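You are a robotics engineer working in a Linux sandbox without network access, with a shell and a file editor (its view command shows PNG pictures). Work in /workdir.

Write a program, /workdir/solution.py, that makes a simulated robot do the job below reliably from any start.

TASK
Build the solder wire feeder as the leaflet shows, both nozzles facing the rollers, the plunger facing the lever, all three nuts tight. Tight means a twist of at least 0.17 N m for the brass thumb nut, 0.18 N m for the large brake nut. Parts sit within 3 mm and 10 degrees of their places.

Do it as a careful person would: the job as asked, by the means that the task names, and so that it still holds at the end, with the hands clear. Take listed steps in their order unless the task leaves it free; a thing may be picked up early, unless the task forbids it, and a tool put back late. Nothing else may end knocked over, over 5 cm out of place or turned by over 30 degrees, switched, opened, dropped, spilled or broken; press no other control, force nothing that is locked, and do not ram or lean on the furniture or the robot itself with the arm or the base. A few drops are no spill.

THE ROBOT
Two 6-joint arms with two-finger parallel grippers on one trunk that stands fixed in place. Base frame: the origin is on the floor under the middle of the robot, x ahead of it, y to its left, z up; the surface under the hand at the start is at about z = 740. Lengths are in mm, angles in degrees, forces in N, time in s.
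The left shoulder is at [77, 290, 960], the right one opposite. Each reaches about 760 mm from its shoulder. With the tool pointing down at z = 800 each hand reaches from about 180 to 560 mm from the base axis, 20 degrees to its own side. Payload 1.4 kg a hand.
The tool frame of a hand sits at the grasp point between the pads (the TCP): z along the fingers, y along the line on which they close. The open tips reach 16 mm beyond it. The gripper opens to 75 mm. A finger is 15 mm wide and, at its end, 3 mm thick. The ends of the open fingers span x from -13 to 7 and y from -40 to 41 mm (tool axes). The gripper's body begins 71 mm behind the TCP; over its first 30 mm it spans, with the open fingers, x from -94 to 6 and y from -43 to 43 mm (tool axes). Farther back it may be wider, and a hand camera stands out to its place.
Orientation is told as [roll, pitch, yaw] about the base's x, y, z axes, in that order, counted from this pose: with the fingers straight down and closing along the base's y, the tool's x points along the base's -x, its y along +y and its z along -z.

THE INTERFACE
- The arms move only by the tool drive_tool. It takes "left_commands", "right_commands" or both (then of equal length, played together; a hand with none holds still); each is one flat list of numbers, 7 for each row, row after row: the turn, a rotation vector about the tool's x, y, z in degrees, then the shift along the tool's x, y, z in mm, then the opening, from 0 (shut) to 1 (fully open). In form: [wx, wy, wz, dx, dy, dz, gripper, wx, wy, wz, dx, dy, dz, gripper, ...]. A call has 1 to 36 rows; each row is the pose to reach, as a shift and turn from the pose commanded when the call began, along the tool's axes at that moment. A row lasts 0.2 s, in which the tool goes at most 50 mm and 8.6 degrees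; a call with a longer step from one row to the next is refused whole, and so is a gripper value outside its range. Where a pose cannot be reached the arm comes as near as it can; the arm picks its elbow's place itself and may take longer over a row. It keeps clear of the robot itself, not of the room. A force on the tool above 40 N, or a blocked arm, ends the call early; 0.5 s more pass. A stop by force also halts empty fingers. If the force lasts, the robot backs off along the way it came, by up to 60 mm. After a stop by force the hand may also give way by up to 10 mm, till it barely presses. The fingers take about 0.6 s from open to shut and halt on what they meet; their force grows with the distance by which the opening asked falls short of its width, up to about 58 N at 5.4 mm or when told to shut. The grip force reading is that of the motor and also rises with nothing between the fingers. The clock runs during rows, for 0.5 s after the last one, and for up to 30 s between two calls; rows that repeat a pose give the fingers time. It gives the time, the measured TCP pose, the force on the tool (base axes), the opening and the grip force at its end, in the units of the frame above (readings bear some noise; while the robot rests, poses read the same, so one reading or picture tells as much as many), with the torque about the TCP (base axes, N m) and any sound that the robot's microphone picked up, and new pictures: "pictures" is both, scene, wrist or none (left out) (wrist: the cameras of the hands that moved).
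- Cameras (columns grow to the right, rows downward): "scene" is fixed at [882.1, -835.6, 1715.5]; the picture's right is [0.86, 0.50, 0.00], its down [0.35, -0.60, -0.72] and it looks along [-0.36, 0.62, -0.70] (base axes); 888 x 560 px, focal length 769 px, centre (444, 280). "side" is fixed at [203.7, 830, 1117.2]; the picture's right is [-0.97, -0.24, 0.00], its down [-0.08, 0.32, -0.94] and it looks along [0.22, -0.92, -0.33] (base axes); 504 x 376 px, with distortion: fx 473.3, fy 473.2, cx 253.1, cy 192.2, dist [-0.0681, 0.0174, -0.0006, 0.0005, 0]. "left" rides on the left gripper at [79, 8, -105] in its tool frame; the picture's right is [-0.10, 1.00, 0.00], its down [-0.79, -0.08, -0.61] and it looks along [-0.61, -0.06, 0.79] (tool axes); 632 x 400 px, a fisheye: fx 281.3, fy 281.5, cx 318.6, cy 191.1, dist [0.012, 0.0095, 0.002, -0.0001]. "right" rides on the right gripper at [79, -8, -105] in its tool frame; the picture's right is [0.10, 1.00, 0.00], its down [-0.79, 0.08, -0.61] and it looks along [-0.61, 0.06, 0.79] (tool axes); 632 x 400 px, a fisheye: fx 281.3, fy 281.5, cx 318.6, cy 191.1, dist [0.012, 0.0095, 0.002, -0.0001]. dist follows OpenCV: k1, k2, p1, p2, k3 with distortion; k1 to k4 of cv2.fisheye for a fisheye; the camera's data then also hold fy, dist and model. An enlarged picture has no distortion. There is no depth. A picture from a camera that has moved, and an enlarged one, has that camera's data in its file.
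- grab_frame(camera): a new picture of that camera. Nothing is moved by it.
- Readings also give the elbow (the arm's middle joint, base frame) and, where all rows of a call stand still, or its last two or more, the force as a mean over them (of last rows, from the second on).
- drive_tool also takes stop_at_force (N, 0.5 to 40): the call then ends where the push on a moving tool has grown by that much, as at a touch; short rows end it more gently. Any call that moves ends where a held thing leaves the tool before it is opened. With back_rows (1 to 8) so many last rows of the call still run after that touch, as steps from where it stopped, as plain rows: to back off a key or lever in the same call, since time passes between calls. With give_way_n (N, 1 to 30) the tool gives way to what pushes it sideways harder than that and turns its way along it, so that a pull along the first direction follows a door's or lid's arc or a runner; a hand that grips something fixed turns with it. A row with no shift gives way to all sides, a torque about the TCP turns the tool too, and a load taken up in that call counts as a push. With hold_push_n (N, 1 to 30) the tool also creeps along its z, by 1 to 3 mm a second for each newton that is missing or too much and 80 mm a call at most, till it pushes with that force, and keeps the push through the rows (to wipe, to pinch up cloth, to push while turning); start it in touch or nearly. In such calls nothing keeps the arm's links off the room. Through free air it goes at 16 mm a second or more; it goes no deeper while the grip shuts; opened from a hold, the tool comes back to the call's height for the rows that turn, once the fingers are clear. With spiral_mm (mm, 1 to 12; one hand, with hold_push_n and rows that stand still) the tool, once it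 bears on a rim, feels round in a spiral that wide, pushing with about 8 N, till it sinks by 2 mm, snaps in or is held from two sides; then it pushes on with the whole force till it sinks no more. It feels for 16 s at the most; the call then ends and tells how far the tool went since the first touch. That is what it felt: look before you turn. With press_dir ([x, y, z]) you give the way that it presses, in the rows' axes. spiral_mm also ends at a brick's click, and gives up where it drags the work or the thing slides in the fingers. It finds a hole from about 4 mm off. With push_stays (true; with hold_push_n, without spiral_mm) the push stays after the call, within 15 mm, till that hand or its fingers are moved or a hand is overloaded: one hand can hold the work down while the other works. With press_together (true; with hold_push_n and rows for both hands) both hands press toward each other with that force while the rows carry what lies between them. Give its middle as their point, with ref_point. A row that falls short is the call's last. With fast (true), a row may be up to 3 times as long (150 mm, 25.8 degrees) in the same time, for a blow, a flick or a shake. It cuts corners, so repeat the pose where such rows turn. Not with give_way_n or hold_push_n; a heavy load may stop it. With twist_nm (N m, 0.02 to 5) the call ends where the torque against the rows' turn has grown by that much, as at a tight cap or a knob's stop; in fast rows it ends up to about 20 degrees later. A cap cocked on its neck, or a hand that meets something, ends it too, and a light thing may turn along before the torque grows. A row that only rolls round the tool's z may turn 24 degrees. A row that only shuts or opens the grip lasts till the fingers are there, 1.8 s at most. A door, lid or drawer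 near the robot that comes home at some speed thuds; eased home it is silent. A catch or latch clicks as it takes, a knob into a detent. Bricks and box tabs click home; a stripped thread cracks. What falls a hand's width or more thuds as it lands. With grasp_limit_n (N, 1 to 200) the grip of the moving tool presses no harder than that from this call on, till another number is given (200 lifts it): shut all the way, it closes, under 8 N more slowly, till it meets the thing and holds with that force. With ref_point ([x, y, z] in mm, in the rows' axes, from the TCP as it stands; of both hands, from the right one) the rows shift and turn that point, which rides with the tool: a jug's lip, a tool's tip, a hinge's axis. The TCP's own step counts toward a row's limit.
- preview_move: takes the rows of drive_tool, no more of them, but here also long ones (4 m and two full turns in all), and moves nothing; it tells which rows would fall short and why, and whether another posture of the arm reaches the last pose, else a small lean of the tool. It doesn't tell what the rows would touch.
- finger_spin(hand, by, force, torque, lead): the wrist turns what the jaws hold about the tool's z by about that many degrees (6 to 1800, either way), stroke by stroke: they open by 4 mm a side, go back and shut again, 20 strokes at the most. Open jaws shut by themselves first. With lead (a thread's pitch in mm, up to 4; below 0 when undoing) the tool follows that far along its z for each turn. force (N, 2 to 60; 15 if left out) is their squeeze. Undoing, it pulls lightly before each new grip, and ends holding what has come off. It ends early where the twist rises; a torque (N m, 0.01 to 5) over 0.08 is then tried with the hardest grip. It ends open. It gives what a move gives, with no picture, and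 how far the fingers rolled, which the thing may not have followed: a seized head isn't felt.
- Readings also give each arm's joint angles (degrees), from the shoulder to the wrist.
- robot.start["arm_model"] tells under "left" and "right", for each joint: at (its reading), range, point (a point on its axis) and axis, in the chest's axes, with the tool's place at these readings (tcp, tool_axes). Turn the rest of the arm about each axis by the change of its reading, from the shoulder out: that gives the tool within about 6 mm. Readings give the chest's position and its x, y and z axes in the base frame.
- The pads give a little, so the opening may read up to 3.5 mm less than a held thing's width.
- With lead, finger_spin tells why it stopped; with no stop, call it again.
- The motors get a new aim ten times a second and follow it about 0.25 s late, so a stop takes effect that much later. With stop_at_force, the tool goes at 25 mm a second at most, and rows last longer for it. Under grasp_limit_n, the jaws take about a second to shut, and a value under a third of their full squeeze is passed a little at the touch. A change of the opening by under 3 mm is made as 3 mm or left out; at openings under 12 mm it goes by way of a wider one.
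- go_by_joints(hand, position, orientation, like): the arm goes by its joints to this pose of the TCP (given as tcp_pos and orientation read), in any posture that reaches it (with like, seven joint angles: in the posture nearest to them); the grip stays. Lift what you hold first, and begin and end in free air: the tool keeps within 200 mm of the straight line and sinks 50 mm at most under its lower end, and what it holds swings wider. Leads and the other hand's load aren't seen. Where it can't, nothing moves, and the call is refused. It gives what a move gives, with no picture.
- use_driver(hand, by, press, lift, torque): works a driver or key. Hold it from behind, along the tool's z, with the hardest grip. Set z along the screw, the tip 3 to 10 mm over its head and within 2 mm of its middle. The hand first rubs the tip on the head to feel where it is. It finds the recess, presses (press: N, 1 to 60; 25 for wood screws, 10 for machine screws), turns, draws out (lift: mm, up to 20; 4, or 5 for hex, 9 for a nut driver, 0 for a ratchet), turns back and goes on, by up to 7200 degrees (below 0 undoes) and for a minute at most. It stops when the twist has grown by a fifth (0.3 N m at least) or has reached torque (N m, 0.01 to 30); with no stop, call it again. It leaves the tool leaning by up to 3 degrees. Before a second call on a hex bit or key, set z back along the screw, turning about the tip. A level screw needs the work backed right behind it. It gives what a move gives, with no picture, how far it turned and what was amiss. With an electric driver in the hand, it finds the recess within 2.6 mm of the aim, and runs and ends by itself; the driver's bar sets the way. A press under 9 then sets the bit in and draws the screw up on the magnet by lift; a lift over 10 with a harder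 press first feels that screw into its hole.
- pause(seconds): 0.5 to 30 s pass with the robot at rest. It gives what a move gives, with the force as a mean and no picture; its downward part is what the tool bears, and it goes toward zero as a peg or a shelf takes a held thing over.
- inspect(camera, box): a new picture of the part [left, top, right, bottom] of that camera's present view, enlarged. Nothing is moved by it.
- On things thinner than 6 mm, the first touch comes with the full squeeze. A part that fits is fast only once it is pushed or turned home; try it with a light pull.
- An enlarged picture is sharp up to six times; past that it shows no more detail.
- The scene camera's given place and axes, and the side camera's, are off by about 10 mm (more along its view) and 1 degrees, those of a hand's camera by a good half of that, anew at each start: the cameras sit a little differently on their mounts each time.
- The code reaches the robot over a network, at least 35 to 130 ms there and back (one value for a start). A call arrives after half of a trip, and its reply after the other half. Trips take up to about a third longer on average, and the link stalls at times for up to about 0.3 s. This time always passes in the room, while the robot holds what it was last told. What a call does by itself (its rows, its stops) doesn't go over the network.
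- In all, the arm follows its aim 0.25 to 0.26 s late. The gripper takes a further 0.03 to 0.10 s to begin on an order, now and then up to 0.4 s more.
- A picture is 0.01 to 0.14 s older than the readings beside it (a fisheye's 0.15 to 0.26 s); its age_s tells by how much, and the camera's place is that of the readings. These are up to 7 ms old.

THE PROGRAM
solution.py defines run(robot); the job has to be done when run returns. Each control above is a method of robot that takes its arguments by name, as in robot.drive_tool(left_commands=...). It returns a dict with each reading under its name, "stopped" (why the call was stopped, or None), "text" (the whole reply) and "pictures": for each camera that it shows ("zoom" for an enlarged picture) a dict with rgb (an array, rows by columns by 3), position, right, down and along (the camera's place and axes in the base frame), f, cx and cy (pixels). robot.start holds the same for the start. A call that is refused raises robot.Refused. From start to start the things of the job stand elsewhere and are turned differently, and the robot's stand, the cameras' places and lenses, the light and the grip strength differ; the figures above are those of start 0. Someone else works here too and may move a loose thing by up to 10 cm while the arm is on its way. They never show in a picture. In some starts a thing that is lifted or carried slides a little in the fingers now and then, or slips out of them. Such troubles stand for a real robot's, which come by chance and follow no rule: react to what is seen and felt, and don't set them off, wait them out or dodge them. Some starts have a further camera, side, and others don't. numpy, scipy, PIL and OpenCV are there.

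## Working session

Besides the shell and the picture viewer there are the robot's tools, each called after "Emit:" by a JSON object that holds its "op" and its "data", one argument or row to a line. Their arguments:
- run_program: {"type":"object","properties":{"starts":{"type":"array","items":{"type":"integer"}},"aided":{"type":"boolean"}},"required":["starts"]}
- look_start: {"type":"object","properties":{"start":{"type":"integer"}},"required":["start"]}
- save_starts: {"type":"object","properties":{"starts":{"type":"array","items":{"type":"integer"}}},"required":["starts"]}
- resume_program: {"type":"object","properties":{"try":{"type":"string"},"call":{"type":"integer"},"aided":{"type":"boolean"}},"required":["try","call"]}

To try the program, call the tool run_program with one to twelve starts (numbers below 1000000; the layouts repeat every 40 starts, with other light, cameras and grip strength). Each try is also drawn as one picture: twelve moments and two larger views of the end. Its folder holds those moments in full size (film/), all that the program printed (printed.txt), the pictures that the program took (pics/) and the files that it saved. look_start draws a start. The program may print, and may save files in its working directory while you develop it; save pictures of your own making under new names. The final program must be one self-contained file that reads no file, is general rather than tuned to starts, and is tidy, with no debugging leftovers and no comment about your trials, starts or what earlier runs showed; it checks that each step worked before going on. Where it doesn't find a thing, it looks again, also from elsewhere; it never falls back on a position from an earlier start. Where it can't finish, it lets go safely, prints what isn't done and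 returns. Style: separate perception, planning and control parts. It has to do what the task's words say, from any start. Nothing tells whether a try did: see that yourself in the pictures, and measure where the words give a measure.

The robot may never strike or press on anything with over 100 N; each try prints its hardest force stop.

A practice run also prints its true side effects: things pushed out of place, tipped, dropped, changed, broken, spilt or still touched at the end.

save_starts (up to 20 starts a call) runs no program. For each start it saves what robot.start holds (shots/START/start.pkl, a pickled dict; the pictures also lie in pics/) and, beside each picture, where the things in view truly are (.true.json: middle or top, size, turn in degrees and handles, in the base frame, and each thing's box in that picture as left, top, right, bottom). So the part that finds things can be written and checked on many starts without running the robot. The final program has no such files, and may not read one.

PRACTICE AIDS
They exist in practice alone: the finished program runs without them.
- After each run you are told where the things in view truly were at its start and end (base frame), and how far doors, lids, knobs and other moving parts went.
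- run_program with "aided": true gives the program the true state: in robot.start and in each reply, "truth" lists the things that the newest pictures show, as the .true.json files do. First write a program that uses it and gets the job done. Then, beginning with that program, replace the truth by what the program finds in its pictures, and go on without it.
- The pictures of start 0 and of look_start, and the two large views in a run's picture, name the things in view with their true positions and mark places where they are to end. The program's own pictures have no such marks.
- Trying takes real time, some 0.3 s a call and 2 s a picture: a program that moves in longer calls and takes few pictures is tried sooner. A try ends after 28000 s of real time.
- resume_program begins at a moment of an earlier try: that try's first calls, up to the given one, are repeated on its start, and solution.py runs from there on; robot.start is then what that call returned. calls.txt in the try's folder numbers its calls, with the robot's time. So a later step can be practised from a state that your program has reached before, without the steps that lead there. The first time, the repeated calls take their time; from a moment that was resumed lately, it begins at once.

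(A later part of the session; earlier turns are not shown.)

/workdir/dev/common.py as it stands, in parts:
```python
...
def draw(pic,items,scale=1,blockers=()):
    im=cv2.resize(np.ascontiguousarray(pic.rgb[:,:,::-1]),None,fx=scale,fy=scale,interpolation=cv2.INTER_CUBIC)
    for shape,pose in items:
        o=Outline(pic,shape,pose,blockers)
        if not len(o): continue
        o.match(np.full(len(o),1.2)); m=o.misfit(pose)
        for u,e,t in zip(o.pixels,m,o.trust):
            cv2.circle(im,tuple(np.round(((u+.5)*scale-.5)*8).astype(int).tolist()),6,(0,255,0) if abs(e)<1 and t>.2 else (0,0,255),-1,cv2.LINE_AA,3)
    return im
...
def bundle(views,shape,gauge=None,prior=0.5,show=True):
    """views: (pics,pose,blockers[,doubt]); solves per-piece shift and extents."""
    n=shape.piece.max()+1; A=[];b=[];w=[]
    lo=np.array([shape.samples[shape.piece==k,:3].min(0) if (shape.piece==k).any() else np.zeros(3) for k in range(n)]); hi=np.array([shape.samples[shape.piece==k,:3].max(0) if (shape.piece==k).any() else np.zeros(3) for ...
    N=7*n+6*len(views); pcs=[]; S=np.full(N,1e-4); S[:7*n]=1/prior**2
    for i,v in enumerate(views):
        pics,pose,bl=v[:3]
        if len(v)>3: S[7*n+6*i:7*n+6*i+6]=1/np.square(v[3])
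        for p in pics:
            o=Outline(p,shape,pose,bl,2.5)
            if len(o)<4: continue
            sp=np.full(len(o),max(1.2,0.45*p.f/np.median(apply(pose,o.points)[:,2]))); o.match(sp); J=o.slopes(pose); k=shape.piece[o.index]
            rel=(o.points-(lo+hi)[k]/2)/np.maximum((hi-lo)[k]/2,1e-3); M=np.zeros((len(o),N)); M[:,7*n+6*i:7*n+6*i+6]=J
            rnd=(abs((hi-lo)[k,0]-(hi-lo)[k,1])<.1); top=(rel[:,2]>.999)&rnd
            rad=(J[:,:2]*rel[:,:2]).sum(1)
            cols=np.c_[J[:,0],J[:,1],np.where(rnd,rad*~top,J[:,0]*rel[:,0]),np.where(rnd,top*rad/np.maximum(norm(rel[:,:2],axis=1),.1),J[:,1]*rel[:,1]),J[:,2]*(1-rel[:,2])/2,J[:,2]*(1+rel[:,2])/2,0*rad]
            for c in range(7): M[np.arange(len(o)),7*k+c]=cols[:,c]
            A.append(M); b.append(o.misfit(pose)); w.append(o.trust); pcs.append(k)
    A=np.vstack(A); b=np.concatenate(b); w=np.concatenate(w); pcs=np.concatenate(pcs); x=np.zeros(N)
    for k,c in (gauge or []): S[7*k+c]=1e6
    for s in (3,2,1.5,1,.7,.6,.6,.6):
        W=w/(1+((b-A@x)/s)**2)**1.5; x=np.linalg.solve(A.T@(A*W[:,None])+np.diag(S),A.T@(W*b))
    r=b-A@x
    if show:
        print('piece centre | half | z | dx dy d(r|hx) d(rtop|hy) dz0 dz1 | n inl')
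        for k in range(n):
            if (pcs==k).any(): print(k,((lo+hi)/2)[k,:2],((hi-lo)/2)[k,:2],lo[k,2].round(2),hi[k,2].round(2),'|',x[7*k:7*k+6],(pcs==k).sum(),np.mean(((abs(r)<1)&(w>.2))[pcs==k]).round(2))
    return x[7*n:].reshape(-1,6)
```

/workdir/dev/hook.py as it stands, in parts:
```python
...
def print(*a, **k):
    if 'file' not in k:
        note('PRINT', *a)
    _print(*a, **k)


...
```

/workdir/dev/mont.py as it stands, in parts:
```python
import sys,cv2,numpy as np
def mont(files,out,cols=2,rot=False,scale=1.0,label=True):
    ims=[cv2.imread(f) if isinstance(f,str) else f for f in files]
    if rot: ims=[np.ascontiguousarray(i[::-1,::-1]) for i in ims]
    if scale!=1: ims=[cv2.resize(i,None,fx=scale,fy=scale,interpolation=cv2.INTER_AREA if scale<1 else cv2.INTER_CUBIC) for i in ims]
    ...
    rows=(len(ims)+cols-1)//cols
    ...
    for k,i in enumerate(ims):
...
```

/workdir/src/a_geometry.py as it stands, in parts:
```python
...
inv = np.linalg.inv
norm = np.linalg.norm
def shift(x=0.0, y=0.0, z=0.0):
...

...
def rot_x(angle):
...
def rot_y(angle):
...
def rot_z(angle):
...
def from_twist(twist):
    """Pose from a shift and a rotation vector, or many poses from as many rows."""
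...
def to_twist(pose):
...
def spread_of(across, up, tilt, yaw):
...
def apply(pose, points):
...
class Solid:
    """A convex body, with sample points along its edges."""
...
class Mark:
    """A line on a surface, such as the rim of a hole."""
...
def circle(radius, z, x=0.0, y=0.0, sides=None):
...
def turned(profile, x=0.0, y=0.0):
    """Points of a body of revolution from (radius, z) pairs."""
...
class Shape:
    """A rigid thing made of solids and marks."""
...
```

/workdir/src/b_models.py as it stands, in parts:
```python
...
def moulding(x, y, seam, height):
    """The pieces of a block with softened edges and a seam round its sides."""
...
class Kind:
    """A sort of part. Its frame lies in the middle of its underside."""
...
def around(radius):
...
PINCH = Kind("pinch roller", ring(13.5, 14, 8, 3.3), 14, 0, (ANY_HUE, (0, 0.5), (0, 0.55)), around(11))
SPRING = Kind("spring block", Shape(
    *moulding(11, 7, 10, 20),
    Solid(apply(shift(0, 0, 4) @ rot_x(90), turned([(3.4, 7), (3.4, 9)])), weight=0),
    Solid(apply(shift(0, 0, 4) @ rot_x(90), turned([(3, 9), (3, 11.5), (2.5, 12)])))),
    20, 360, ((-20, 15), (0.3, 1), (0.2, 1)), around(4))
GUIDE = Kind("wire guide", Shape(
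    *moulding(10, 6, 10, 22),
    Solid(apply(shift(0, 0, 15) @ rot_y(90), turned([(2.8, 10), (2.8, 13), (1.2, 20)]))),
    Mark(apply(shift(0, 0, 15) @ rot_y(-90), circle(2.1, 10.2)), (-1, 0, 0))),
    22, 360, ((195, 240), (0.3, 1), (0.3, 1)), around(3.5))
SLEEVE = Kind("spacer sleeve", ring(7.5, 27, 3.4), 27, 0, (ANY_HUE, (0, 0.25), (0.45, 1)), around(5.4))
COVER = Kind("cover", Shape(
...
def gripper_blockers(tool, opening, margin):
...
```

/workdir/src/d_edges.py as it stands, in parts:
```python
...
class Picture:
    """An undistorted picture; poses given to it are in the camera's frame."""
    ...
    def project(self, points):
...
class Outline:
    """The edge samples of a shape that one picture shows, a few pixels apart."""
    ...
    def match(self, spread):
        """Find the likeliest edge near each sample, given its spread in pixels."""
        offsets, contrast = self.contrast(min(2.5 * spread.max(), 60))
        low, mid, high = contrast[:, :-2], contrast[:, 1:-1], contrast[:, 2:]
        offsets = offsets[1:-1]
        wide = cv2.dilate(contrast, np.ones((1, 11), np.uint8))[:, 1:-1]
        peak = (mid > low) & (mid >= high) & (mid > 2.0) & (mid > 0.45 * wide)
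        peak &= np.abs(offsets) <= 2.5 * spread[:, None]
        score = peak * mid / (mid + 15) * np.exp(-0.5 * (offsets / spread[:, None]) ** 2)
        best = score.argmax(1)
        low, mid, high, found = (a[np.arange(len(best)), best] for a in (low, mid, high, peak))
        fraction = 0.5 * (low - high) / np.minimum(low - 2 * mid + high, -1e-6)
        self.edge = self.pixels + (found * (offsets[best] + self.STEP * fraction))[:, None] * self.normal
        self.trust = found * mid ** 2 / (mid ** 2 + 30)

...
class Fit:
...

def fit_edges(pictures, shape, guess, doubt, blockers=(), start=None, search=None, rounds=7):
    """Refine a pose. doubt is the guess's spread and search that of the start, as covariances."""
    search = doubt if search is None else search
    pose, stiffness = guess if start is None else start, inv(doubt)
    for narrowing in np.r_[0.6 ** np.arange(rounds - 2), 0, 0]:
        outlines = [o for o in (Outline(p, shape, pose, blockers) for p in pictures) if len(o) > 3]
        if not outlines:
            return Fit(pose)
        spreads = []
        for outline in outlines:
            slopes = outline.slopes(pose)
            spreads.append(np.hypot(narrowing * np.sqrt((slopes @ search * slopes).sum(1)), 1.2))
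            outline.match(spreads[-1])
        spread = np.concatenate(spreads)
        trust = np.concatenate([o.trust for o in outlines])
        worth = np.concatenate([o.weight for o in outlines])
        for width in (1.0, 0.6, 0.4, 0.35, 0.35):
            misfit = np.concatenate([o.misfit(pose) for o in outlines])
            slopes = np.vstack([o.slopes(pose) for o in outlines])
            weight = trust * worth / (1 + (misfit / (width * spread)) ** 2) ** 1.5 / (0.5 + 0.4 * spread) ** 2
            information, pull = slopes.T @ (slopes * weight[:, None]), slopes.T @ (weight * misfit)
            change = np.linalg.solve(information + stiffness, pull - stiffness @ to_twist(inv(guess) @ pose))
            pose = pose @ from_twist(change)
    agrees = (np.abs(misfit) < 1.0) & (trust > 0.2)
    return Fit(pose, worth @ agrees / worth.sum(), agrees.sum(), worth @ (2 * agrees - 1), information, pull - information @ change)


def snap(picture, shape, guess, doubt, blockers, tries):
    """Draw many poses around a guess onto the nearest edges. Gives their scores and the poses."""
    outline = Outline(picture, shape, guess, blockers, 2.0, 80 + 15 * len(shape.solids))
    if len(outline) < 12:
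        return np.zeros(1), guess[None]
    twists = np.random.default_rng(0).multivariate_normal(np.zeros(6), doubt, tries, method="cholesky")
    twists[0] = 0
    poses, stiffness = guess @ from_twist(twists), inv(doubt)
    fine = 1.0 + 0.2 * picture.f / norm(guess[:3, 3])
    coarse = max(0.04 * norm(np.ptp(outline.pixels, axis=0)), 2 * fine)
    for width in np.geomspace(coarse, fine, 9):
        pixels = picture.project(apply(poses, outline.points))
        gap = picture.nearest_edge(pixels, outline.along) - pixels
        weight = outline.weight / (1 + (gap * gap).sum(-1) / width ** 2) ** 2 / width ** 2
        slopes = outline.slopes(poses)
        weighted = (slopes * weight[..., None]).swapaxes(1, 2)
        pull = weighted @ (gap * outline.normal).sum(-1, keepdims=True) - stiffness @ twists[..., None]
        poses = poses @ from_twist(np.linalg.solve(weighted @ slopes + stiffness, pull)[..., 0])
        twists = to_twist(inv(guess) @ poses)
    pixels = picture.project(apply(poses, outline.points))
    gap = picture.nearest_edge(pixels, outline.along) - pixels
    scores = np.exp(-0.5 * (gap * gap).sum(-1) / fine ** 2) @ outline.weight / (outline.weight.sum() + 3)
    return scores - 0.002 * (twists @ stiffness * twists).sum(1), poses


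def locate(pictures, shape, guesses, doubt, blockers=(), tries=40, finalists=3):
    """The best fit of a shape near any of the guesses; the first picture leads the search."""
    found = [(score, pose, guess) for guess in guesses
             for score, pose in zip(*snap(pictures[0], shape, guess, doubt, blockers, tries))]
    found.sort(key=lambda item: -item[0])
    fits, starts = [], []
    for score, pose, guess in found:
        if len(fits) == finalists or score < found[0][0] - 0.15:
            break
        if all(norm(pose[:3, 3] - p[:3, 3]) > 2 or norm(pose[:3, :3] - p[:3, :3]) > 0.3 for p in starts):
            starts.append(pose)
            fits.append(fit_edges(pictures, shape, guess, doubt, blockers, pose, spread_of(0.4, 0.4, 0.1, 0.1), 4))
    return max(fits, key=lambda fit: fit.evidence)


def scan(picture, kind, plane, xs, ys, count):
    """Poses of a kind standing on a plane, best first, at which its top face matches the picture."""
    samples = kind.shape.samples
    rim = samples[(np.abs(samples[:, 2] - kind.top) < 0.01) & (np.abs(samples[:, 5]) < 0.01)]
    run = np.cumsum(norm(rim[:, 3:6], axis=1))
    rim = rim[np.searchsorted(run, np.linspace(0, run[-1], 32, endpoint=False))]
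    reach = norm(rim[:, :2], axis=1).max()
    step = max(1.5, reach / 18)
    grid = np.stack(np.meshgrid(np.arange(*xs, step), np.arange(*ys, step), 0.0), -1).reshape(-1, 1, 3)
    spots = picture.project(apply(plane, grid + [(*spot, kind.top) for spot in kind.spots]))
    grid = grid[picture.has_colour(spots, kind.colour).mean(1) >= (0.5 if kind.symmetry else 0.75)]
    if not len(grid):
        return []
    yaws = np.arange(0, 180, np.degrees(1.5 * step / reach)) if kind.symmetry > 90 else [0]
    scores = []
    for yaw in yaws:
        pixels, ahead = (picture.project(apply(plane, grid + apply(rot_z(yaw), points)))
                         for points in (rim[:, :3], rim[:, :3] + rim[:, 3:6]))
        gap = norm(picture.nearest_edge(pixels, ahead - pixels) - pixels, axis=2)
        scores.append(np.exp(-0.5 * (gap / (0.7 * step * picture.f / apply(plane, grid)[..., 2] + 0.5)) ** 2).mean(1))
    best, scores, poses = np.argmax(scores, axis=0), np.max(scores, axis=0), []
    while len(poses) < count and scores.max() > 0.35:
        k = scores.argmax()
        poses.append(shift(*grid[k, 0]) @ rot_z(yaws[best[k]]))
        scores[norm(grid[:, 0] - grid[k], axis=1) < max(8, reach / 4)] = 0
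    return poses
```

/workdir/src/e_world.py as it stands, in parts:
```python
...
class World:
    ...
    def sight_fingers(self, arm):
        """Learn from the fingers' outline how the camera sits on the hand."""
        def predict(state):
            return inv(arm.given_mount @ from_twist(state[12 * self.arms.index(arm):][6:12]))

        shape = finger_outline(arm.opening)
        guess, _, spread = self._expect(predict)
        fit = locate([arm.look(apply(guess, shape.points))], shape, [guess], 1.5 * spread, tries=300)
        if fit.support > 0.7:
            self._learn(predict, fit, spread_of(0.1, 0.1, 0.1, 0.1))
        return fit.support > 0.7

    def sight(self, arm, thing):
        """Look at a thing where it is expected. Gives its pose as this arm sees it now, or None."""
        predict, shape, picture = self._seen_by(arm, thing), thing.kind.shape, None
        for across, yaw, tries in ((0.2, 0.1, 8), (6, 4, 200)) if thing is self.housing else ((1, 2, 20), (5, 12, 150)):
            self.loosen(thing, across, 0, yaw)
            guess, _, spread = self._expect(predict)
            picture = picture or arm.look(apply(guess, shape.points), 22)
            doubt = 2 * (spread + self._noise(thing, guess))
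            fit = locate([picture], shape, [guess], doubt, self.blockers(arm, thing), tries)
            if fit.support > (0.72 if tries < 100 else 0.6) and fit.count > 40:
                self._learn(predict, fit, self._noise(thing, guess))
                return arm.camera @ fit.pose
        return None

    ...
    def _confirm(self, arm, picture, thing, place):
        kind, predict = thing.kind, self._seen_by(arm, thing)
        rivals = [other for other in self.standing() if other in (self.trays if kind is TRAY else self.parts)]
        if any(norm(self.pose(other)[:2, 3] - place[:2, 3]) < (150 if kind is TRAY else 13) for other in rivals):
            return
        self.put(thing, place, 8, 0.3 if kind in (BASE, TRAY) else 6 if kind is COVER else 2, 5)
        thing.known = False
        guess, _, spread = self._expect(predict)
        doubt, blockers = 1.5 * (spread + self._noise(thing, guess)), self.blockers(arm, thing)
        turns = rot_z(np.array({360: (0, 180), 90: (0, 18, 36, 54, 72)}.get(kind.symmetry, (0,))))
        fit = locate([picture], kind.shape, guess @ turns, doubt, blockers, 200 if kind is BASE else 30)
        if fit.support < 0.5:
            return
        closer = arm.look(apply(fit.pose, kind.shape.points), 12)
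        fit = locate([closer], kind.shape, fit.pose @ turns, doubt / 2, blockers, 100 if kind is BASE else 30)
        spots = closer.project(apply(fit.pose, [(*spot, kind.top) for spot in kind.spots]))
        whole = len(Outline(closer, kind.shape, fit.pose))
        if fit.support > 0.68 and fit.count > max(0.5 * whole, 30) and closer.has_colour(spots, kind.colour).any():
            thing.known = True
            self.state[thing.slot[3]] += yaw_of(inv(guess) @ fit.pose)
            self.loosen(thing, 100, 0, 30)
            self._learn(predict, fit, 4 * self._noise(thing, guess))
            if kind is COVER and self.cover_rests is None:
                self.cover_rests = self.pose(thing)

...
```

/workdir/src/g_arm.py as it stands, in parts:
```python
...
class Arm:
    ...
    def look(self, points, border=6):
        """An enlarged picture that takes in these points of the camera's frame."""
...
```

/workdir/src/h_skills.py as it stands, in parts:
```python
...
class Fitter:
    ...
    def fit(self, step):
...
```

```bash
cd /workdir; python3 - <<'EOF'
s=open('src/b_models.py').read()
a=s.index('SPRING = Kind'); b=s.index('SLEEVE = Kind')
s=s[:a]+'''SPRING = Kind("spring block", Shape(
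    *moulding(11, 7, 9.6, 19.85),
    Solid(apply(shift(0, 0, 4.1) @ rot_x(90), turned([(3, 7), (3, 11.5), (2.5, 12)])))),
    19.85, 360, ((-20, 15), (0.3, 1), (0.2, 1)), around(4))
GUIDE = Kind("wire guide", Shape(
    *moulding(10, 6, 10, 22.15),
    Solid(apply(shift(0, 0, 15.1) @ rot_y(90), turned([(3, 10), (3, 13), (1.2, 20.2)]))),
    Mark(apply(shift(0, 0, 15.2) @ rot_y(-90), circle(2.05, 10.3)), (-1, 0, 0))),
    22.15, 360, ((195, 240), (0.3, 1), (0.3, 1)), around(3.5))
'''+s[b:]
open('src/b_models.py','w').write(s)
s=open('src/d_edges.py').read()
a=s.index('def fit_edges'); b=s.index('def snap')
s=s[:a]+'''def fit_edges(picture, shape, guess, doubt, blockers, pose):
    """Refine a pose that is nearly right. doubt is the guess's spread, as a covariance."""
    stiffness, scale = inv(doubt), picture.f / norm(pose[:3, 3])
    tolerance = np.hypot(1.0, 0.13 * scale)
    for reach in (0.4, 0.24, 0, 0):
        outline, spread = Outline(picture, shape, pose, blockers), np.hypot(reach * scale, 1.2 * tolerance)
        if len(outline) < 4:
            return Fit(pose)
        outline.match(spread)
        for width in (1.0, 0.6, 0.4, 0.35, 0.35):
            misfit, slopes = outline.misfit(pose), outline.slopes(pose)
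            weight = outline.trust * outline.weight / (1 + (misfit / (width * spread)) ** 2) ** 1.5 / (0.5 + 0.4 * spread) ** 2
            information, pull = slopes.T @ (slopes * weight[:, None]), slopes.T @ (weight * misfit)
            change = np.linalg.solve(information + stiffness, pull - stiffness @ to_twist(inv(guess) @ pose))
            pose = pose @ from_twist(change)
    agrees = (np.abs(misfit) < tolerance) & (outline.trust > 0.2)
    return Fit(pose, np.average(agrees, weights=outline.weight), agrees.sum(), outline.weight @ (2 * agrees - 1),
               information, pull - information @ change)


'''+s[b:]
s=s.replace('''given its spread in pixels."""
        offsets, contrast = self.contrast(min(2.5 * spread.max(), 60))''','''given their spread in pixels."""
        offsets, contrast = self.contrast(2.5 * spread)''').replace("spread[:, None]","spread")
a=s.index('def locate'); b=s.index('def scan')
s=s[:a]+'''def locate(picture, shape, guesses, doubt, blockers=(), tries=40):
    """The best fit of a shape near any of the guesses."""
    found = [(score, pose, guess) for guess in guesses
             for score, pose in zip(*snap(picture, shape, guess, doubt, blockers, tries))]
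    found.sort(key=lambda item: -item[0])
    fits, starts = [], []
    for score, pose, guess in found:
        if len(fits) == 3 or score < found[0][0] - 0.15:
            break
        if all(norm(pose[:3, 3] - p[:3, 3]) > 2 or norm(pose[:3, :3] - p[:3, :3]) > 0.3 for p in starts):
            starts.append(pose)
            fits.append(fit_edges(picture, shape, guess, doubt, blockers, pose))
    return max(fits, key=lambda fit: fit.evidence)


def faces_back(picture, shape, pose, blockers):
    """By how many edge points a block's picture favours the opposite direction of its nozzle or plunger."""
    ahead, back = (fit_edges(picture, shape, p, spread_of(0.4, 0.4, 1, 1), blockers, p) for p in pose @ rot_z(np.array([0, 180])))
    return back.evidence - ahead.evidence


'''+s[b:]
open('src/d_edges.py','w').write(s)
s=open('src/e_world.py').read()
s=s.replace("locate([picture],","locate(picture,").replace("locate([closer],","locate(closer,").replace("locate([arm.look(apply(guess, shape.points))],","locate(arm.look(apply(guess, shape.points)),")
open('src/e_world.py','w').write(s)
s=open('dev/common.py').read()
s=s.replace("o.match(np.full(len(o),1.2))","o.match(1.2)").replace("sp=np.full(len(o),max(1.2,0.45*p.f/np.median(apply(pose,o.points)[:,2])))","sp=max(1.2,0.3*p.f/np.median(apply(pose,o.points)[:,2]))")
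open('dev/common.py','w').write(s)
EOF
cat > dev/t2.py <<'EOF'
from common import *
V=pickle.load(open('/workdir/dev/blocks.pkl','rb'))
ims=[]
for k,v in V.items():
    sh=globals()[k].shape; views=[]; o=[]
    for d,p,t,op in v:
        pic=Picture(d); bl=gripper_blockers(t,op,1.8)
        p=locate(pic,sh,[p],spread_of(1,1,1,1),bl,30).pose
        b=faces_back(pic,sh,p,bl)
        if b>0: p=p@rot_z(180)
        f=locate(pic,sh,[p],spread_of(1,1,1,1),bl,30); o.append(f'{b:.0f}/{f.support:.2f}'); views.append(([pic],f.pose,bl))
        if abs(b)<12:
            c=pic.project(apply(f.pose,(0,0,10))).astype(int); im=cv2.copyMakeBorder(draw(pic,[(sh,f.pose)],1,bl),170,170,170,170,0); ims.append(im[c[1]:c[1]+340,c[0]:c[0]+340][::-1,::-1])
    print(k,' '.join(o))
    bundle(views,sh,[(0,0),(0,1),(0,2),(0,4)])
ims=(ims+[ims[0]*0]*8)[:8]; cv2.imwrite('m.png',np.vstack([np.hstack(ims[:4]),np.hstack(ims[4:])]))
EOF
cd dev; python3 t2.py
```

```text
SPRING 55/0.96 31/0.83 42/0.92 61/0.96 -80/0.97 -43/0.89 -51/0.94 -30/0.96 -72/0.96 -62/0.91 -66/0.95 -66/0.94 -67/0.67 13/0.83 33/0.79 53/0.97 59/0.85 27/0.83 10/0.77 57/0.95 38/0.83 57/0.93 -5/0.78 1/0.75 -33/0.92 -20/0.88 -37/0.94 -54/0.92 -23/0.76 -22/0.75 -28/0.91
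piece centre | half | z | dx dy d(r|hx) d(rtop|hy) dz0 dz1 | n inl
0 [0. 0.] [11.01  7.01] 0.0 19.85 | [ 0.   -0.    0.   -0.02 -0.   -0.04] 3505 0.87
1 [0. 0.] [10.88  6.88] 19.73 19.73 | [ 0.    0.01  0.1   0.08 -0.11 -0.11] 2078 0.88
2 [11.  0.] [0.   6.61] 9.6 9.6 | [-0.1  0.   0.   0.   0.   0. ] 48 0.71
3 [0. 7.] [10.61  0.  ] 9.6 9.6 | [-0.   -0.17 -0.    0.    0.04  0.04] 155 0.43
4 [-11.   0.] [0.   6.61] 9.6 9.6 | [-0.1  -0.    0.    0.    0.12  0.12] 144 0.68
5 [ 0. -7.] [10.61  0.  ] 9.6 9.6 | [ 0.    0.19 -0.    0.   -0.15 -0.15] 335 0.68
6 [ 0.  -9.5] [3.01 2.5 ] 1.09 7.11 | [-0.01 -0.03  0.02 -0.01  0.22  0.07] 1298 0.58
GUIDE -96/0.95 -93/0.98 -90/0.97 -91/0.99 -99/0.96 -90/0.95 -100/0.95 -101/0.96 -56/0.89 -74/0.94 -91/0.95 -94/0.99 -61/0.85 -105/0.95 -95/0.98 -87/0.97 -88/0.85 -91/0.91 -76/0.84 -83/0.97 -103/0.85 -87/0.92 -83/0.84 -84/0.93 -69/0.78 -30/0.74
piece centre | half | z | dx dy d(r|hx) d(rtop|hy) dz0 dz1 | n inl
0 [0. 0.] [10.01  6.01] 0.0 22.15 | [ 0.   -0.   -0.    0.05 -0.    0.15] 2950 0.9
1 [0. 0.] [9.88 5.88] 22.03 22.03 | [-0.04 -0.02  0.08  0.16  0.12  0.12] 1492 0.77
2 [10.  0.] [0.  5.6] 10.0 10.0 | [-0.26 -0.    0.    0.    0.    0.  ] 31 0.61
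4 [-10.   0.] [0.  5.6] 10.0 10.0 | [-0.03 -0.    0.   -0.    0.07  0.07] 338 0.62
6 [15.1  0. ] [5.1  3.01] 12.09 18.11 | [ 0.31  0.04 -0.12  0.15 -0.08  0.12] 580 0.88
7 [-10.3  -0. ] [0.   2.03] 13.17 17.23 | [-0.06 -0.01  0.   -0.01  0.01  0.23] 543 0.97
```

View /workdir/dev/m.png

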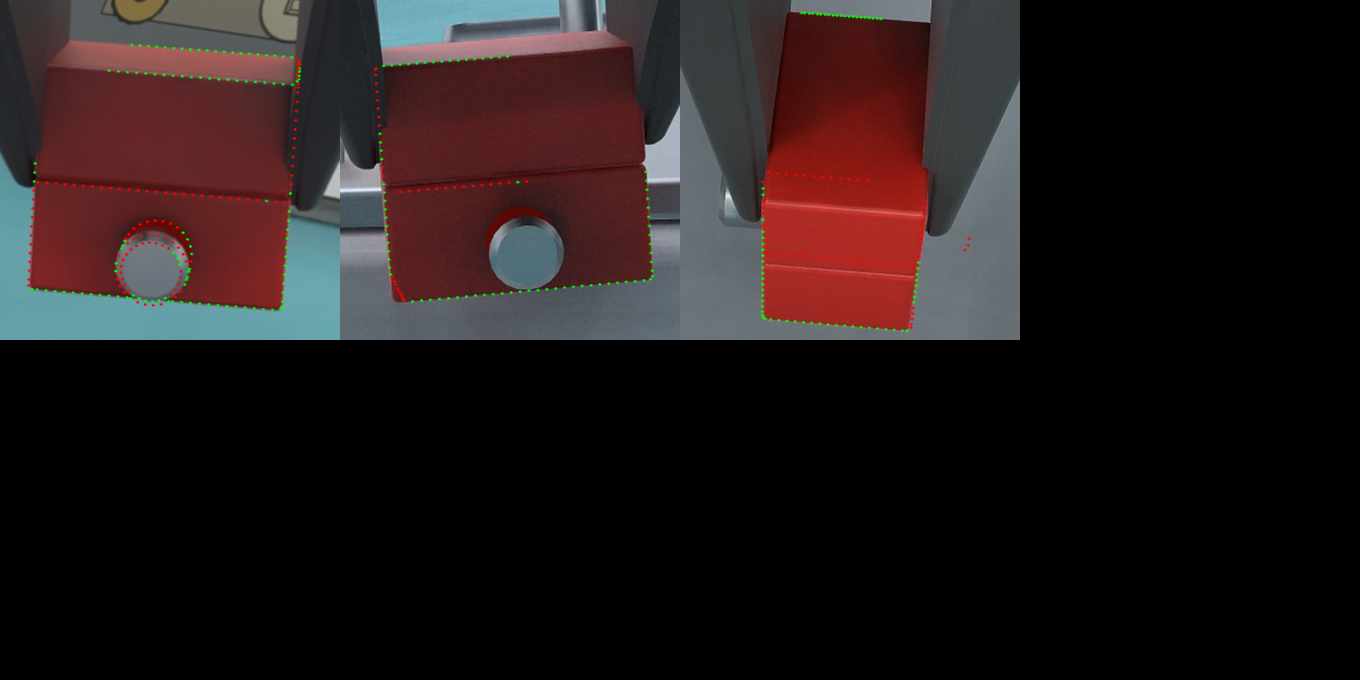

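```bash
cd /workdir && ls && wc -l src/*.py dev/hook.py && cat dev/build.sh && cat src/a_geometry.py src/b_models.py
```

```text
dev
pics
runs
shots
solution.py
src
start0
  200 src/a_geometry.py
  146 src/b_models.py
   67 src/c_kinematics.py
  231 src/d_edges.py
  183 src/e_world.py
  277 src/f_planning.py
  165 src/g_arm.py
  300 src/h_skills.py
  116 dev/hook.py
 1685 total
#!/bin/bash
# build.sh [final | experiment.py]
cd /workdir
python3 - "$@" <<'PY'
import sys,glob,re
s='\n\n'.join(open(f).read() for f in sorted(glob.glob('src/*.py')))
if sys.argv[1:]==['final']: s=re.sub(r'(?m)^ *note\(.*\n','',s)
else: s+=open('dev/hook.py').read()+''.join('\n\n'+open(f).read() for f in sys.argv[1:])
open('solution.py','w').write(s); exec(compile(s,'solution.py','exec'),{'__name__':'__main__'}); print('built',len(s.split('\n')),'lines')
PY
import itertools
from dataclasses import dataclass
from functools import cache, cached_property

import cv2
import numpy as np
from scipy.optimize import least_squares
from scipy.spatial import ConvexHull
from scipy.spatial.transform import Rotation

# =============================================================================
# Geometry: poses are 4x4 matrices, lengths in mm, angles in degrees
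# =============================================================================

inv = np.linalg.inv
norm = np.linalg.norm


def shift(x=0.0, y=0.0, z=0.0):
    pose = np.eye(4)
    pose[:3, 3] = x, y, z
    return pose


def _turn(i, j, angle):
    pose = np.tile(np.eye(4), np.shape(angle) + (1, 1))
    c, s = np.cos(np.radians(angle)), np.sin(np.radians(angle))
    pose[..., i, i], pose[..., i, j], pose[..., j, i], pose[..., j, j] = c, -s, s, c
    return pose


def rot_x(angle):
    return _turn(1, 2, angle)


def rot_y(angle):
    return _turn(2, 0, angle)


def rot_z(angle):
    return _turn(0, 1, angle)


def make_pose(axes, origin):
    pose = shift(*origin)
    u, _, v = np.linalg.svd(np.asarray(axes, float)[:3, :3])
    pose[:3, :3] = u @ v
    return pose


def from_twist(twist):
    """Pose from a shift and a rotation vector, or many poses from as many rows."""
    twist = np.asarray(twist, float)
    pose = np.tile(np.eye(4), twist.shape[:-1] + (1, 1))
    pose[..., :3, 3] = twist[..., :3]
    pose[..., :3, :3] = Rotation.from_rotvec(twist[..., 3:], degrees=True).as_matrix()
    return pose


def to_twist(pose):
    return np.concatenate([pose[..., :3, 3], Rotation.from_matrix(pose[..., :3, :3]).as_rotvec(degrees=True)], -1)


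def carried(covariance, pose):
    """The covariance of a twist, told in the frame of a pose that rides along with it."""
    back = inv(pose)
    adjoint = np.kron(np.eye(2), back[:3, :3])
    adjoint[:3, 3:] = np.radians(np.cross(back[:3, 3], back[:3, :3].T).T)
    return adjoint @ covariance @ adjoint.T


def spread_of(across, up, tilt, yaw):
    return np.diag(np.square([across, across, up, tilt, tilt, yaw], dtype=float))


def apply(pose, points):
    origin = pose[:, None, :3, 3] if pose.ndim == 3 else pose[:3, 3]
    return np.asarray(points, float) @ pose[..., :3, :3].swapaxes(-1, -2) + origin


def between(start, goal, pace, turn_pace=None):
    """Poses along a straight line, at most so many mm and degrees apart."""
    turn, way = to_twist(inv(start) @ goal)[3:], goal[:3, 3] - start[:3, 3]
    count = int(max(norm(way) / pace, norm(turn) / (turn_pace or min(pace / 2, 6)))) + 1
    return [shift(*way * k / count) @ start @ from_twist(np.r_[0, 0, 0, turn * k / count]) for k in range(1, count + 1)]


def nearest_on(line, pose):
    """That pose on a line through several which is nearest to another."""
    poses = np.array([p for a, b in zip(line, line[1:]) for p in [a] + between(a, b, 0.5)])
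    return poses[norm(to_twist(inv(pose) @ poses), axis=1).argmin()]


def yaw_of(pose):
    return np.degrees(np.arctan2(pose[1, 0] - pose[0, 1], pose[0, 0] + pose[1, 1]))


def tilt_of(pose):
    return np.degrees(np.arccos(np.clip(pose[2, 2], -1, 1)))


def wrap(angle, period=360.0):
    return (angle + period / 2) % period - period / 2


class Solid:
    """A convex body, with sample points along its edges."""

    def __init__(self, points, crease=35.0, weight=1.0):
        hull = ConvexHull(np.asarray(points, float))
        self.points = hull.points[hull.vertices]
        self.planes = hull.equations[np.unique(hull.equations.round(4), axis=0, return_index=True)[1]]
        self.centre = (self.points.min(0) + self.points.max(0)) / 2
        self.radius = norm(self.points - self.centre, axis=1).max()
        face, corner = np.nonzero(hull.neighbors > np.arange(len(hull.neighbors))[:, None])
        first, second = hull.equations[face, :3], hull.equations[hull.neighbors[face, corner], :3]
        bend = (first * second).sum(1)
        start = hull.points[hull.simplices[face, (corner + 1) % 3]]
        span = hull.points[hull.simplices[face, (corner + 2) % 3]] - start
        length = norm(span, axis=1)
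        count = np.where(bend < 0.99999, np.ceil(length / 0.8), 0).astype(int) * (weight > 0)
        edge = np.repeat(np.arange(len(count)), count)
        along = (np.arange(len(edge)) - (np.cumsum(count) - count)[edge] + 0.5) / count[edge]
        self.samples = np.c_[start[edge] + along[:, None] * span[edge], span[edge] / count[edge, None],
                             first[edge], second[edge], bend[edge] < np.cos(np.radians(crease)),
                             np.full(len(edge), weight)]

    def distance(self, points):
        """Lower bound of each point's distance, negative inside."""
        return (points @ self.planes[:, :3].T + self.planes[:, 3]).max(1)

    def hides(self, eye, points, margin):
        """Which points the body, grown by margin, hides from the eye."""
        rays = points - eye
        nearest = np.clip(rays @ (self.centre - eye) / (rays * rays).sum(1), 0, 1)
        hidden = norm(eye + nearest[:, None] * rays - self.centre, axis=1) < self.radius + abs(margin)
        height = self.planes[:, :3] @ eye + self.planes[:, 3] - margin
        rate = rays[hidden] @ self.planes[:, :3].T + 1e-12
        crossing = -height / rate
        enter = np.where(rate < 0, crossing, 0).max(1)
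        hidden[hidden] = enter < np.where(rate > 0, np.minimum(crossing, 1), 1).min(1)
        return hidden


class Mark:
    """A line on a surface, such as the rim of a hole."""

    def __init__(self, corners, normal=(0, 0, 1), weight=1.0, closed=True):
        corners, rows = np.array([*corners, *corners[:closed]], float), []
        for a, b in zip(corners, corners[1:]):
            count = int(np.ceil(norm(b - a) / 0.8))
            rows += [np.r_[a + (b - a) * (k + 0.5) / count, (b - a) / count, normal, normal, 1, weight]
                     for k in range(count)]
        self.samples = np.array(rows)


def circle(radius, z, x=0.0, y=0.0, sides=None):
    sides = sides or 4 * int(np.ceil(3.5 * np.sqrt(radius)))
    angle = np.arange(sides) * 2 * np.pi / sides
    radius = radius * (1 + (np.pi / sides) ** 2 / 3)
    return np.c_[x + radius * np.cos(angle), y + radius * np.sin(angle), np.full(sides, z)]


def turned(profile, x=0.0, y=0.0):
    """Points of a body of revolution from (radius, z) pairs."""
    sides = len(circle(max(r for r, _ in profile), 0))
    return np.vstack([circle(r, z, x, y, sides) for r, z in profile])


def block(xs, ys, zs, rounding=0.0):
    """Points of a box, its edges rounded."""
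    corners = np.array(list(itertools.product(*[(a + rounding, b - rounding) for a, b in (xs, ys, zs)])))
    if not rounding:
        return corners
    ball = np.vstack([circle(np.cos(a), np.sin(a), sides=16) for a in np.radians(np.arange(-90, 91, 22.5))])
    return (corners[:, None] + rounding * ball.round(6)).reshape(-1, 3)


class Shape:
    """A rigid thing made of solids and marks."""

    def __init__(self, *pieces):
        self.solids = [p for p in pieces if isinstance(p, Solid)]
        self.samples = np.vstack([p.samples for p in pieces])
        self.piece = np.repeat(np.arange(len(pieces)), [len(p.samples) for p in pieces])
        self.points = np.vstack([s.points for s in self.solids] or [self.samples[:, :3]])

    def hides(self, eye, points, margin):
        return np.any([np.zeros(len(points))] + [s.hides(eye, points, margin) for s in self.solids], axis=0)

    def distance(self, points):
        return np.min([s.distance(points) for s in self.solids], axis=0)

    def facing(self, eye):
        """Indices of the samples on outlines and on creases turned toward the eye."""
        sight = eye - self.samples[:, :3]
        sight /= norm(sight, axis=1)[:, None]
        first, second = (sight * self.samples[:, 6:9]).sum(1), (sight * self.samples[:, 9:12]).sum(1)
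        crease = (self.samples[:, 12] > 0) & (np.minimum(first, second) > 0.12)
        return np.flatnonzero((first * second < 0) | crease)
# =============================================================================
# Models: the feeder as the leaflet shows it, and the gripper
# =============================================================================

def pin(x, y, radius, height, tip, taper):
    return Solid(turned([(radius, 0), (radius, height - taper), (tip, height)], x, y))


def square(half, z, x=0.0, y=0.0):
    return np.array([(x + a * half, y + b * half, z) for a, b in ((1, 1), (-1, 1), (-1, -1), (1, -1))])


# The housing's frame lies in the middle of its deck, x pointing away from the spool stud.
HOUSING = Shape(
    Solid(block((-125, 125), (-52, 52), (-32, -4), 4.0), weight=0.3),
    Solid(block((-123, 123), (-50, 50), (-4, 0), 1.0), weight=0.6),
    pin(-88, 20, 3.92, 60.2, 2.85, 1.5),
    pin(-24, -18, 2.92, 40, 2, 1.5),
    pin(106, 18, 2.92, 40, 2, 1.5),
    pin(-1, 14.5, 2.6, 12, 1.4, 2),
    pin(81, 14.5, 3, 14, 1.8, 2),
    *[pin(x, y, 2, 9, 0.8, 2) for x, y in ((1, 0), (11, 0), (69, 0), (79, 0), (-4, 35), (8, 35))],
    Solid(turned([(7, 0), (7, 7.4), (6.4, 8)], 40, -14.5), crease=50),
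    Solid(np.vstack([square(h, z, 40, -14.5) for h, z in ((3.5, 8), (3.5, 23), (2, 25))]), crease=20),
    *[Mark(circle(2.95, 0.2, x, y)) for x in (-116, 116) for y in (-43, 43)],
)


def ring(radius, height, *rims):
    return Shape(Solid(turned([(radius, 0), (radius, height)])), *[Mark(circle(r, height)) for r in rims])


def moulding(x, y, seam, height):
    """The pieces of a block with softened edges and a seam round its sides."""
    def rim(inset, z):
        return np.array([(a * (x - inset), b * (y - inset), z) for a, b in ((1, -1), (1, 1), (-1, 1), (-1, -1), (1, -1))])

    return (Solid(block((-x, x), (-y, y), (0, height), 0.4)), Mark(rim(0.12, height - 0.12)[:4], weight=0.3),
            *[Mark(rim(0, seam)[k:k + 2], rot_z(90 * k)[:3, 0], 0.2, closed=False) for k in range(4)])


def thumb_nut(radius, hub, bore):
    return Shape(Solid(turned([(radius, 5.9), (radius, 14)]), crease=100, weight=0.3),
                 Solid(turned([(radius - 0.9, 14), (radius - 0.9, 15)]), weight=0),
                 Solid(turned([(hub, 0), (hub, 5.9)]), weight=0.5),
                 Mark(circle(radius - 0.9, 15)), Mark(circle(bore, 15), weight=2))


@dataclass(eq=False)
class Kind:
    """A sort of part. Its frame lies in the middle of its underside."""
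    name: str
    shape: Shape
    top: float                  # height of its top face
    symmetry: float             # turn after which it looks the same, 0 if round
    colour: tuple               # ranges of hue, saturation and value on its top face
    spots: tuple                # where on the top face that colour is


def around(radius):
    return (radius, 0), (0, radius), (-radius, 0), (0, -radius)


ANY_HUE = (0, 360)
BASE = Kind("housing", HOUSING, 0, 360, (ANY_HUE, (0, 0.35), (0.1, 1)), around(30))
DRIVE = Kind("drive roller", Shape(
    Solid(turned([(13.5, 0), (14, 0.5), (14, 6), (13, 7)]), weight=0.6),
    Solid(turned([(13, 7), (14, 8), (14, 13.5), (13.5, 14)]), weight=0.6),
    Mark(square(3.85, 14), weight=2)), 14, 90, (ANY_HUE, (0, 0.3), (0.15, 1)), around(9))
LEVER = Kind("pinch lever", Shape(
    Solid(block((-49.85, 49.85), (-6.8, 6.8), (0.2, 7.85))), Solid(turned([(3, 8), (3, 22), (1.5, 25.2)])),
    Mark(circle(3.6, 8, -41)), Mark(circle(3.6, 8, 41))), 8, 180, ((15, 60), (0.3, 1), (0.3, 1)), around(5))
PINCH = Kind("pinch roller", ring(13.5, 14, 8, 3.3), 14, 0, (ANY_HUE, (0, 0.5), (0, 0.55)), around(11))
SPRING = Kind("spring block", Shape(
    *moulding(11, 7, 9.6, 19.85),
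    Solid(apply(shift(0, 0, 4.1) @ rot_x(90), turned([(3, 7), (3, 11.5), (2.5, 12)])))),
    19.85, 360, ((-20, 15), (0.3, 1), (0.2, 1)), around(4))
GUIDE = Kind("wire guide", Shape(
    *moulding(10, 6, 10, 22.15),
    Solid(apply(shift(0, 0, 15.1) @ rot_y(90), turned([(3, 10), (3, 13), (1.2, 20.2)]))),
    Mark(apply(shift(0, 0, 15.2) @ rot_y(-90), circle(2.05, 10.3)), (-1, 0, 0))),
    22.15, 360, ((195, 240), (0.3, 1), (0.3, 1)), around(3.5))
SLEEVE = Kind("spacer sleeve", ring(7.5, 27, 3.4), 27, 0, (ANY_HUE, (0, 0.25), (0.45, 1)), around(5.4))
COVER = Kind("cover", Shape(
    Solid(block((-79, 79), (-28, 28), (0, 5))), Mark(circle(4, 5, -65, -18)), Mark(circle(4, 5, 65, 18))),
    5, 180, ((20, 80), (0.15, 0.9), (0.2, 1)), around(18))
BRASS_NUT = Kind("brass nut", thumb_nut(12.36, 7, 3.35), 15, 0, ((20, 75), (0.15, 1), (0.15, 1)), around(7.5))
DISC = Kind("brake disc", ring(20, 9, 4.5), 9, 0, ((0, 45), (0.2, 0.9), (0.15, 1)), around(12))
SPOOL = Kind("spool", Shape(
    Solid(turned([(26, 0), (26, 2)]), weight=0.6), Solid(turned([(22, 2), (22, 30)]), crease=100, weight=0.3),
    Solid(turned([(26, 30), (26, 32)])), Mark(circle(20, 32.35)), Mark(circle(4.75, 32))),
    32, 0, ((50, 100), (0.2, 1), (0.3, 1)), around(23))
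COLLAR = Kind("pressure collar", ring(11, 10, 4.5), 10, 0, (ANY_HUE, (0, 0.25), (0.35, 1)), around(7.7))
BRAKE_NUT = Kind("brake nut", thumb_nut(16.8, 8.3, 4.35), 15, 0, (ANY_HUE, (0, 0.45), (0, 0.65)), around(10))
TRAY = Kind("tray", Shape(
    Solid(np.vstack([turned([(8, 0.5), (8, 9)], x, y) for x in (-111, 111) for y in (-86, 86)]), crease=100)),
    9, 180, (ANY_HUE, (0, 1), (0, 1)), around(50))

TABLE, TRAY_FLOOR, COVER_RESTS, DECK = 740.0, 744.0, 752.0, 774.0


@dataclass(eq=False)
class Step:
    """One part of the leaflet."""
    kind: Kind
    seat: np.ndarray            # its place in the housing's frame
    entry: float                # how far above that it meets the tips of its pins
    pitch: float = 0.0          # of the thread, for a nut


LEAFLET = (
    Step(DRIVE, shift(40, -14.5, 8), 17),
    Step(LEVER, shift(40, 14.5, 0), 14),
    Step(SPRING, shift(2, 35, 0), 9),
    Step(PINCH, shift(40, 14.5, 8), 17),
    Step(GUIDE, shift(6, 0, 0), 9),
    Step(GUIDE, shift(74, 0, 0) @ rot_z(180), 9),
    Step(SLEEVE, shift(-24, -18, 0), 40),
    Step(SLEEVE, shift(106, 18, 0), 40),
    Step(COVER, shift(41, 0, 27), 13),
    Step(BRASS_NUT, shift(-24, -18, 32), 8, 1.0),
    Step(BRASS_NUT, shift(106, 18, 32), 8, 1.0),
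    Step(DISC, shift(-88, 20, 0), 60),
    Step(SPOOL, shift(-88, 20, 9), 51),
    Step(COLLAR, shift(-88, 20, 41), 19),
    Step(BRAKE_NUT, shift(-88, 20, 51), 9, 1.25),
)

# The hand in the tool's frame. A finger's sections: z, x of its back edge, thickness.
FINGER_SECTIONS = ((16, -4.2, 2.8), (1.7, -17.1, 5.3), (-11.6, -29.1, 7.6), (-30.3, -47, 15.2), (-48, -72, 23),
                   (-54, -94, 26), (-80, -94, 28))
FINGERS = {side: Shape(*[Solid([(x, side * y, z) for z, back, thick in pair for x in (6.8, back) for y in (0, thick)])
                         for pair in zip(FINGER_SECTIONS, FINGER_SECTIONS[1:])]) for side in (1, -1)}
PALM = Shape(Solid(block((-94, 6), (-45, 45), (-200, -68))))
CAMERA_BODY = Shape(Solid(block((68, 104), (-24, 24), (-132, -96))))


def finger_outline(opening):
    """The fingers' silhouette as the hand's own camera sees it."""
    line = np.array([(7.03, 15.18, -30.29), (6.73, 7.59, -11.59), (6.57, 2.76, 16.0), (5.76, 0.1, 16.09),
                     (-4.33, 0, 15.83), (-17.13, 0, 1.66), (-40.76, 1.63, -24.52)]) + (0, opening / 2, 0)
    return Shape(*[Mark(line * (1, side, 1), (0.7, 0, -0.7), closed=False) for side in (1, -1)])


def gripper_blockers(tool, opening, margin):
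    return [(FINGERS[side], tool @ shift(0, side * opening / 2), margin) for side in FINGERS] + [(PALM, tool, margin)]
```

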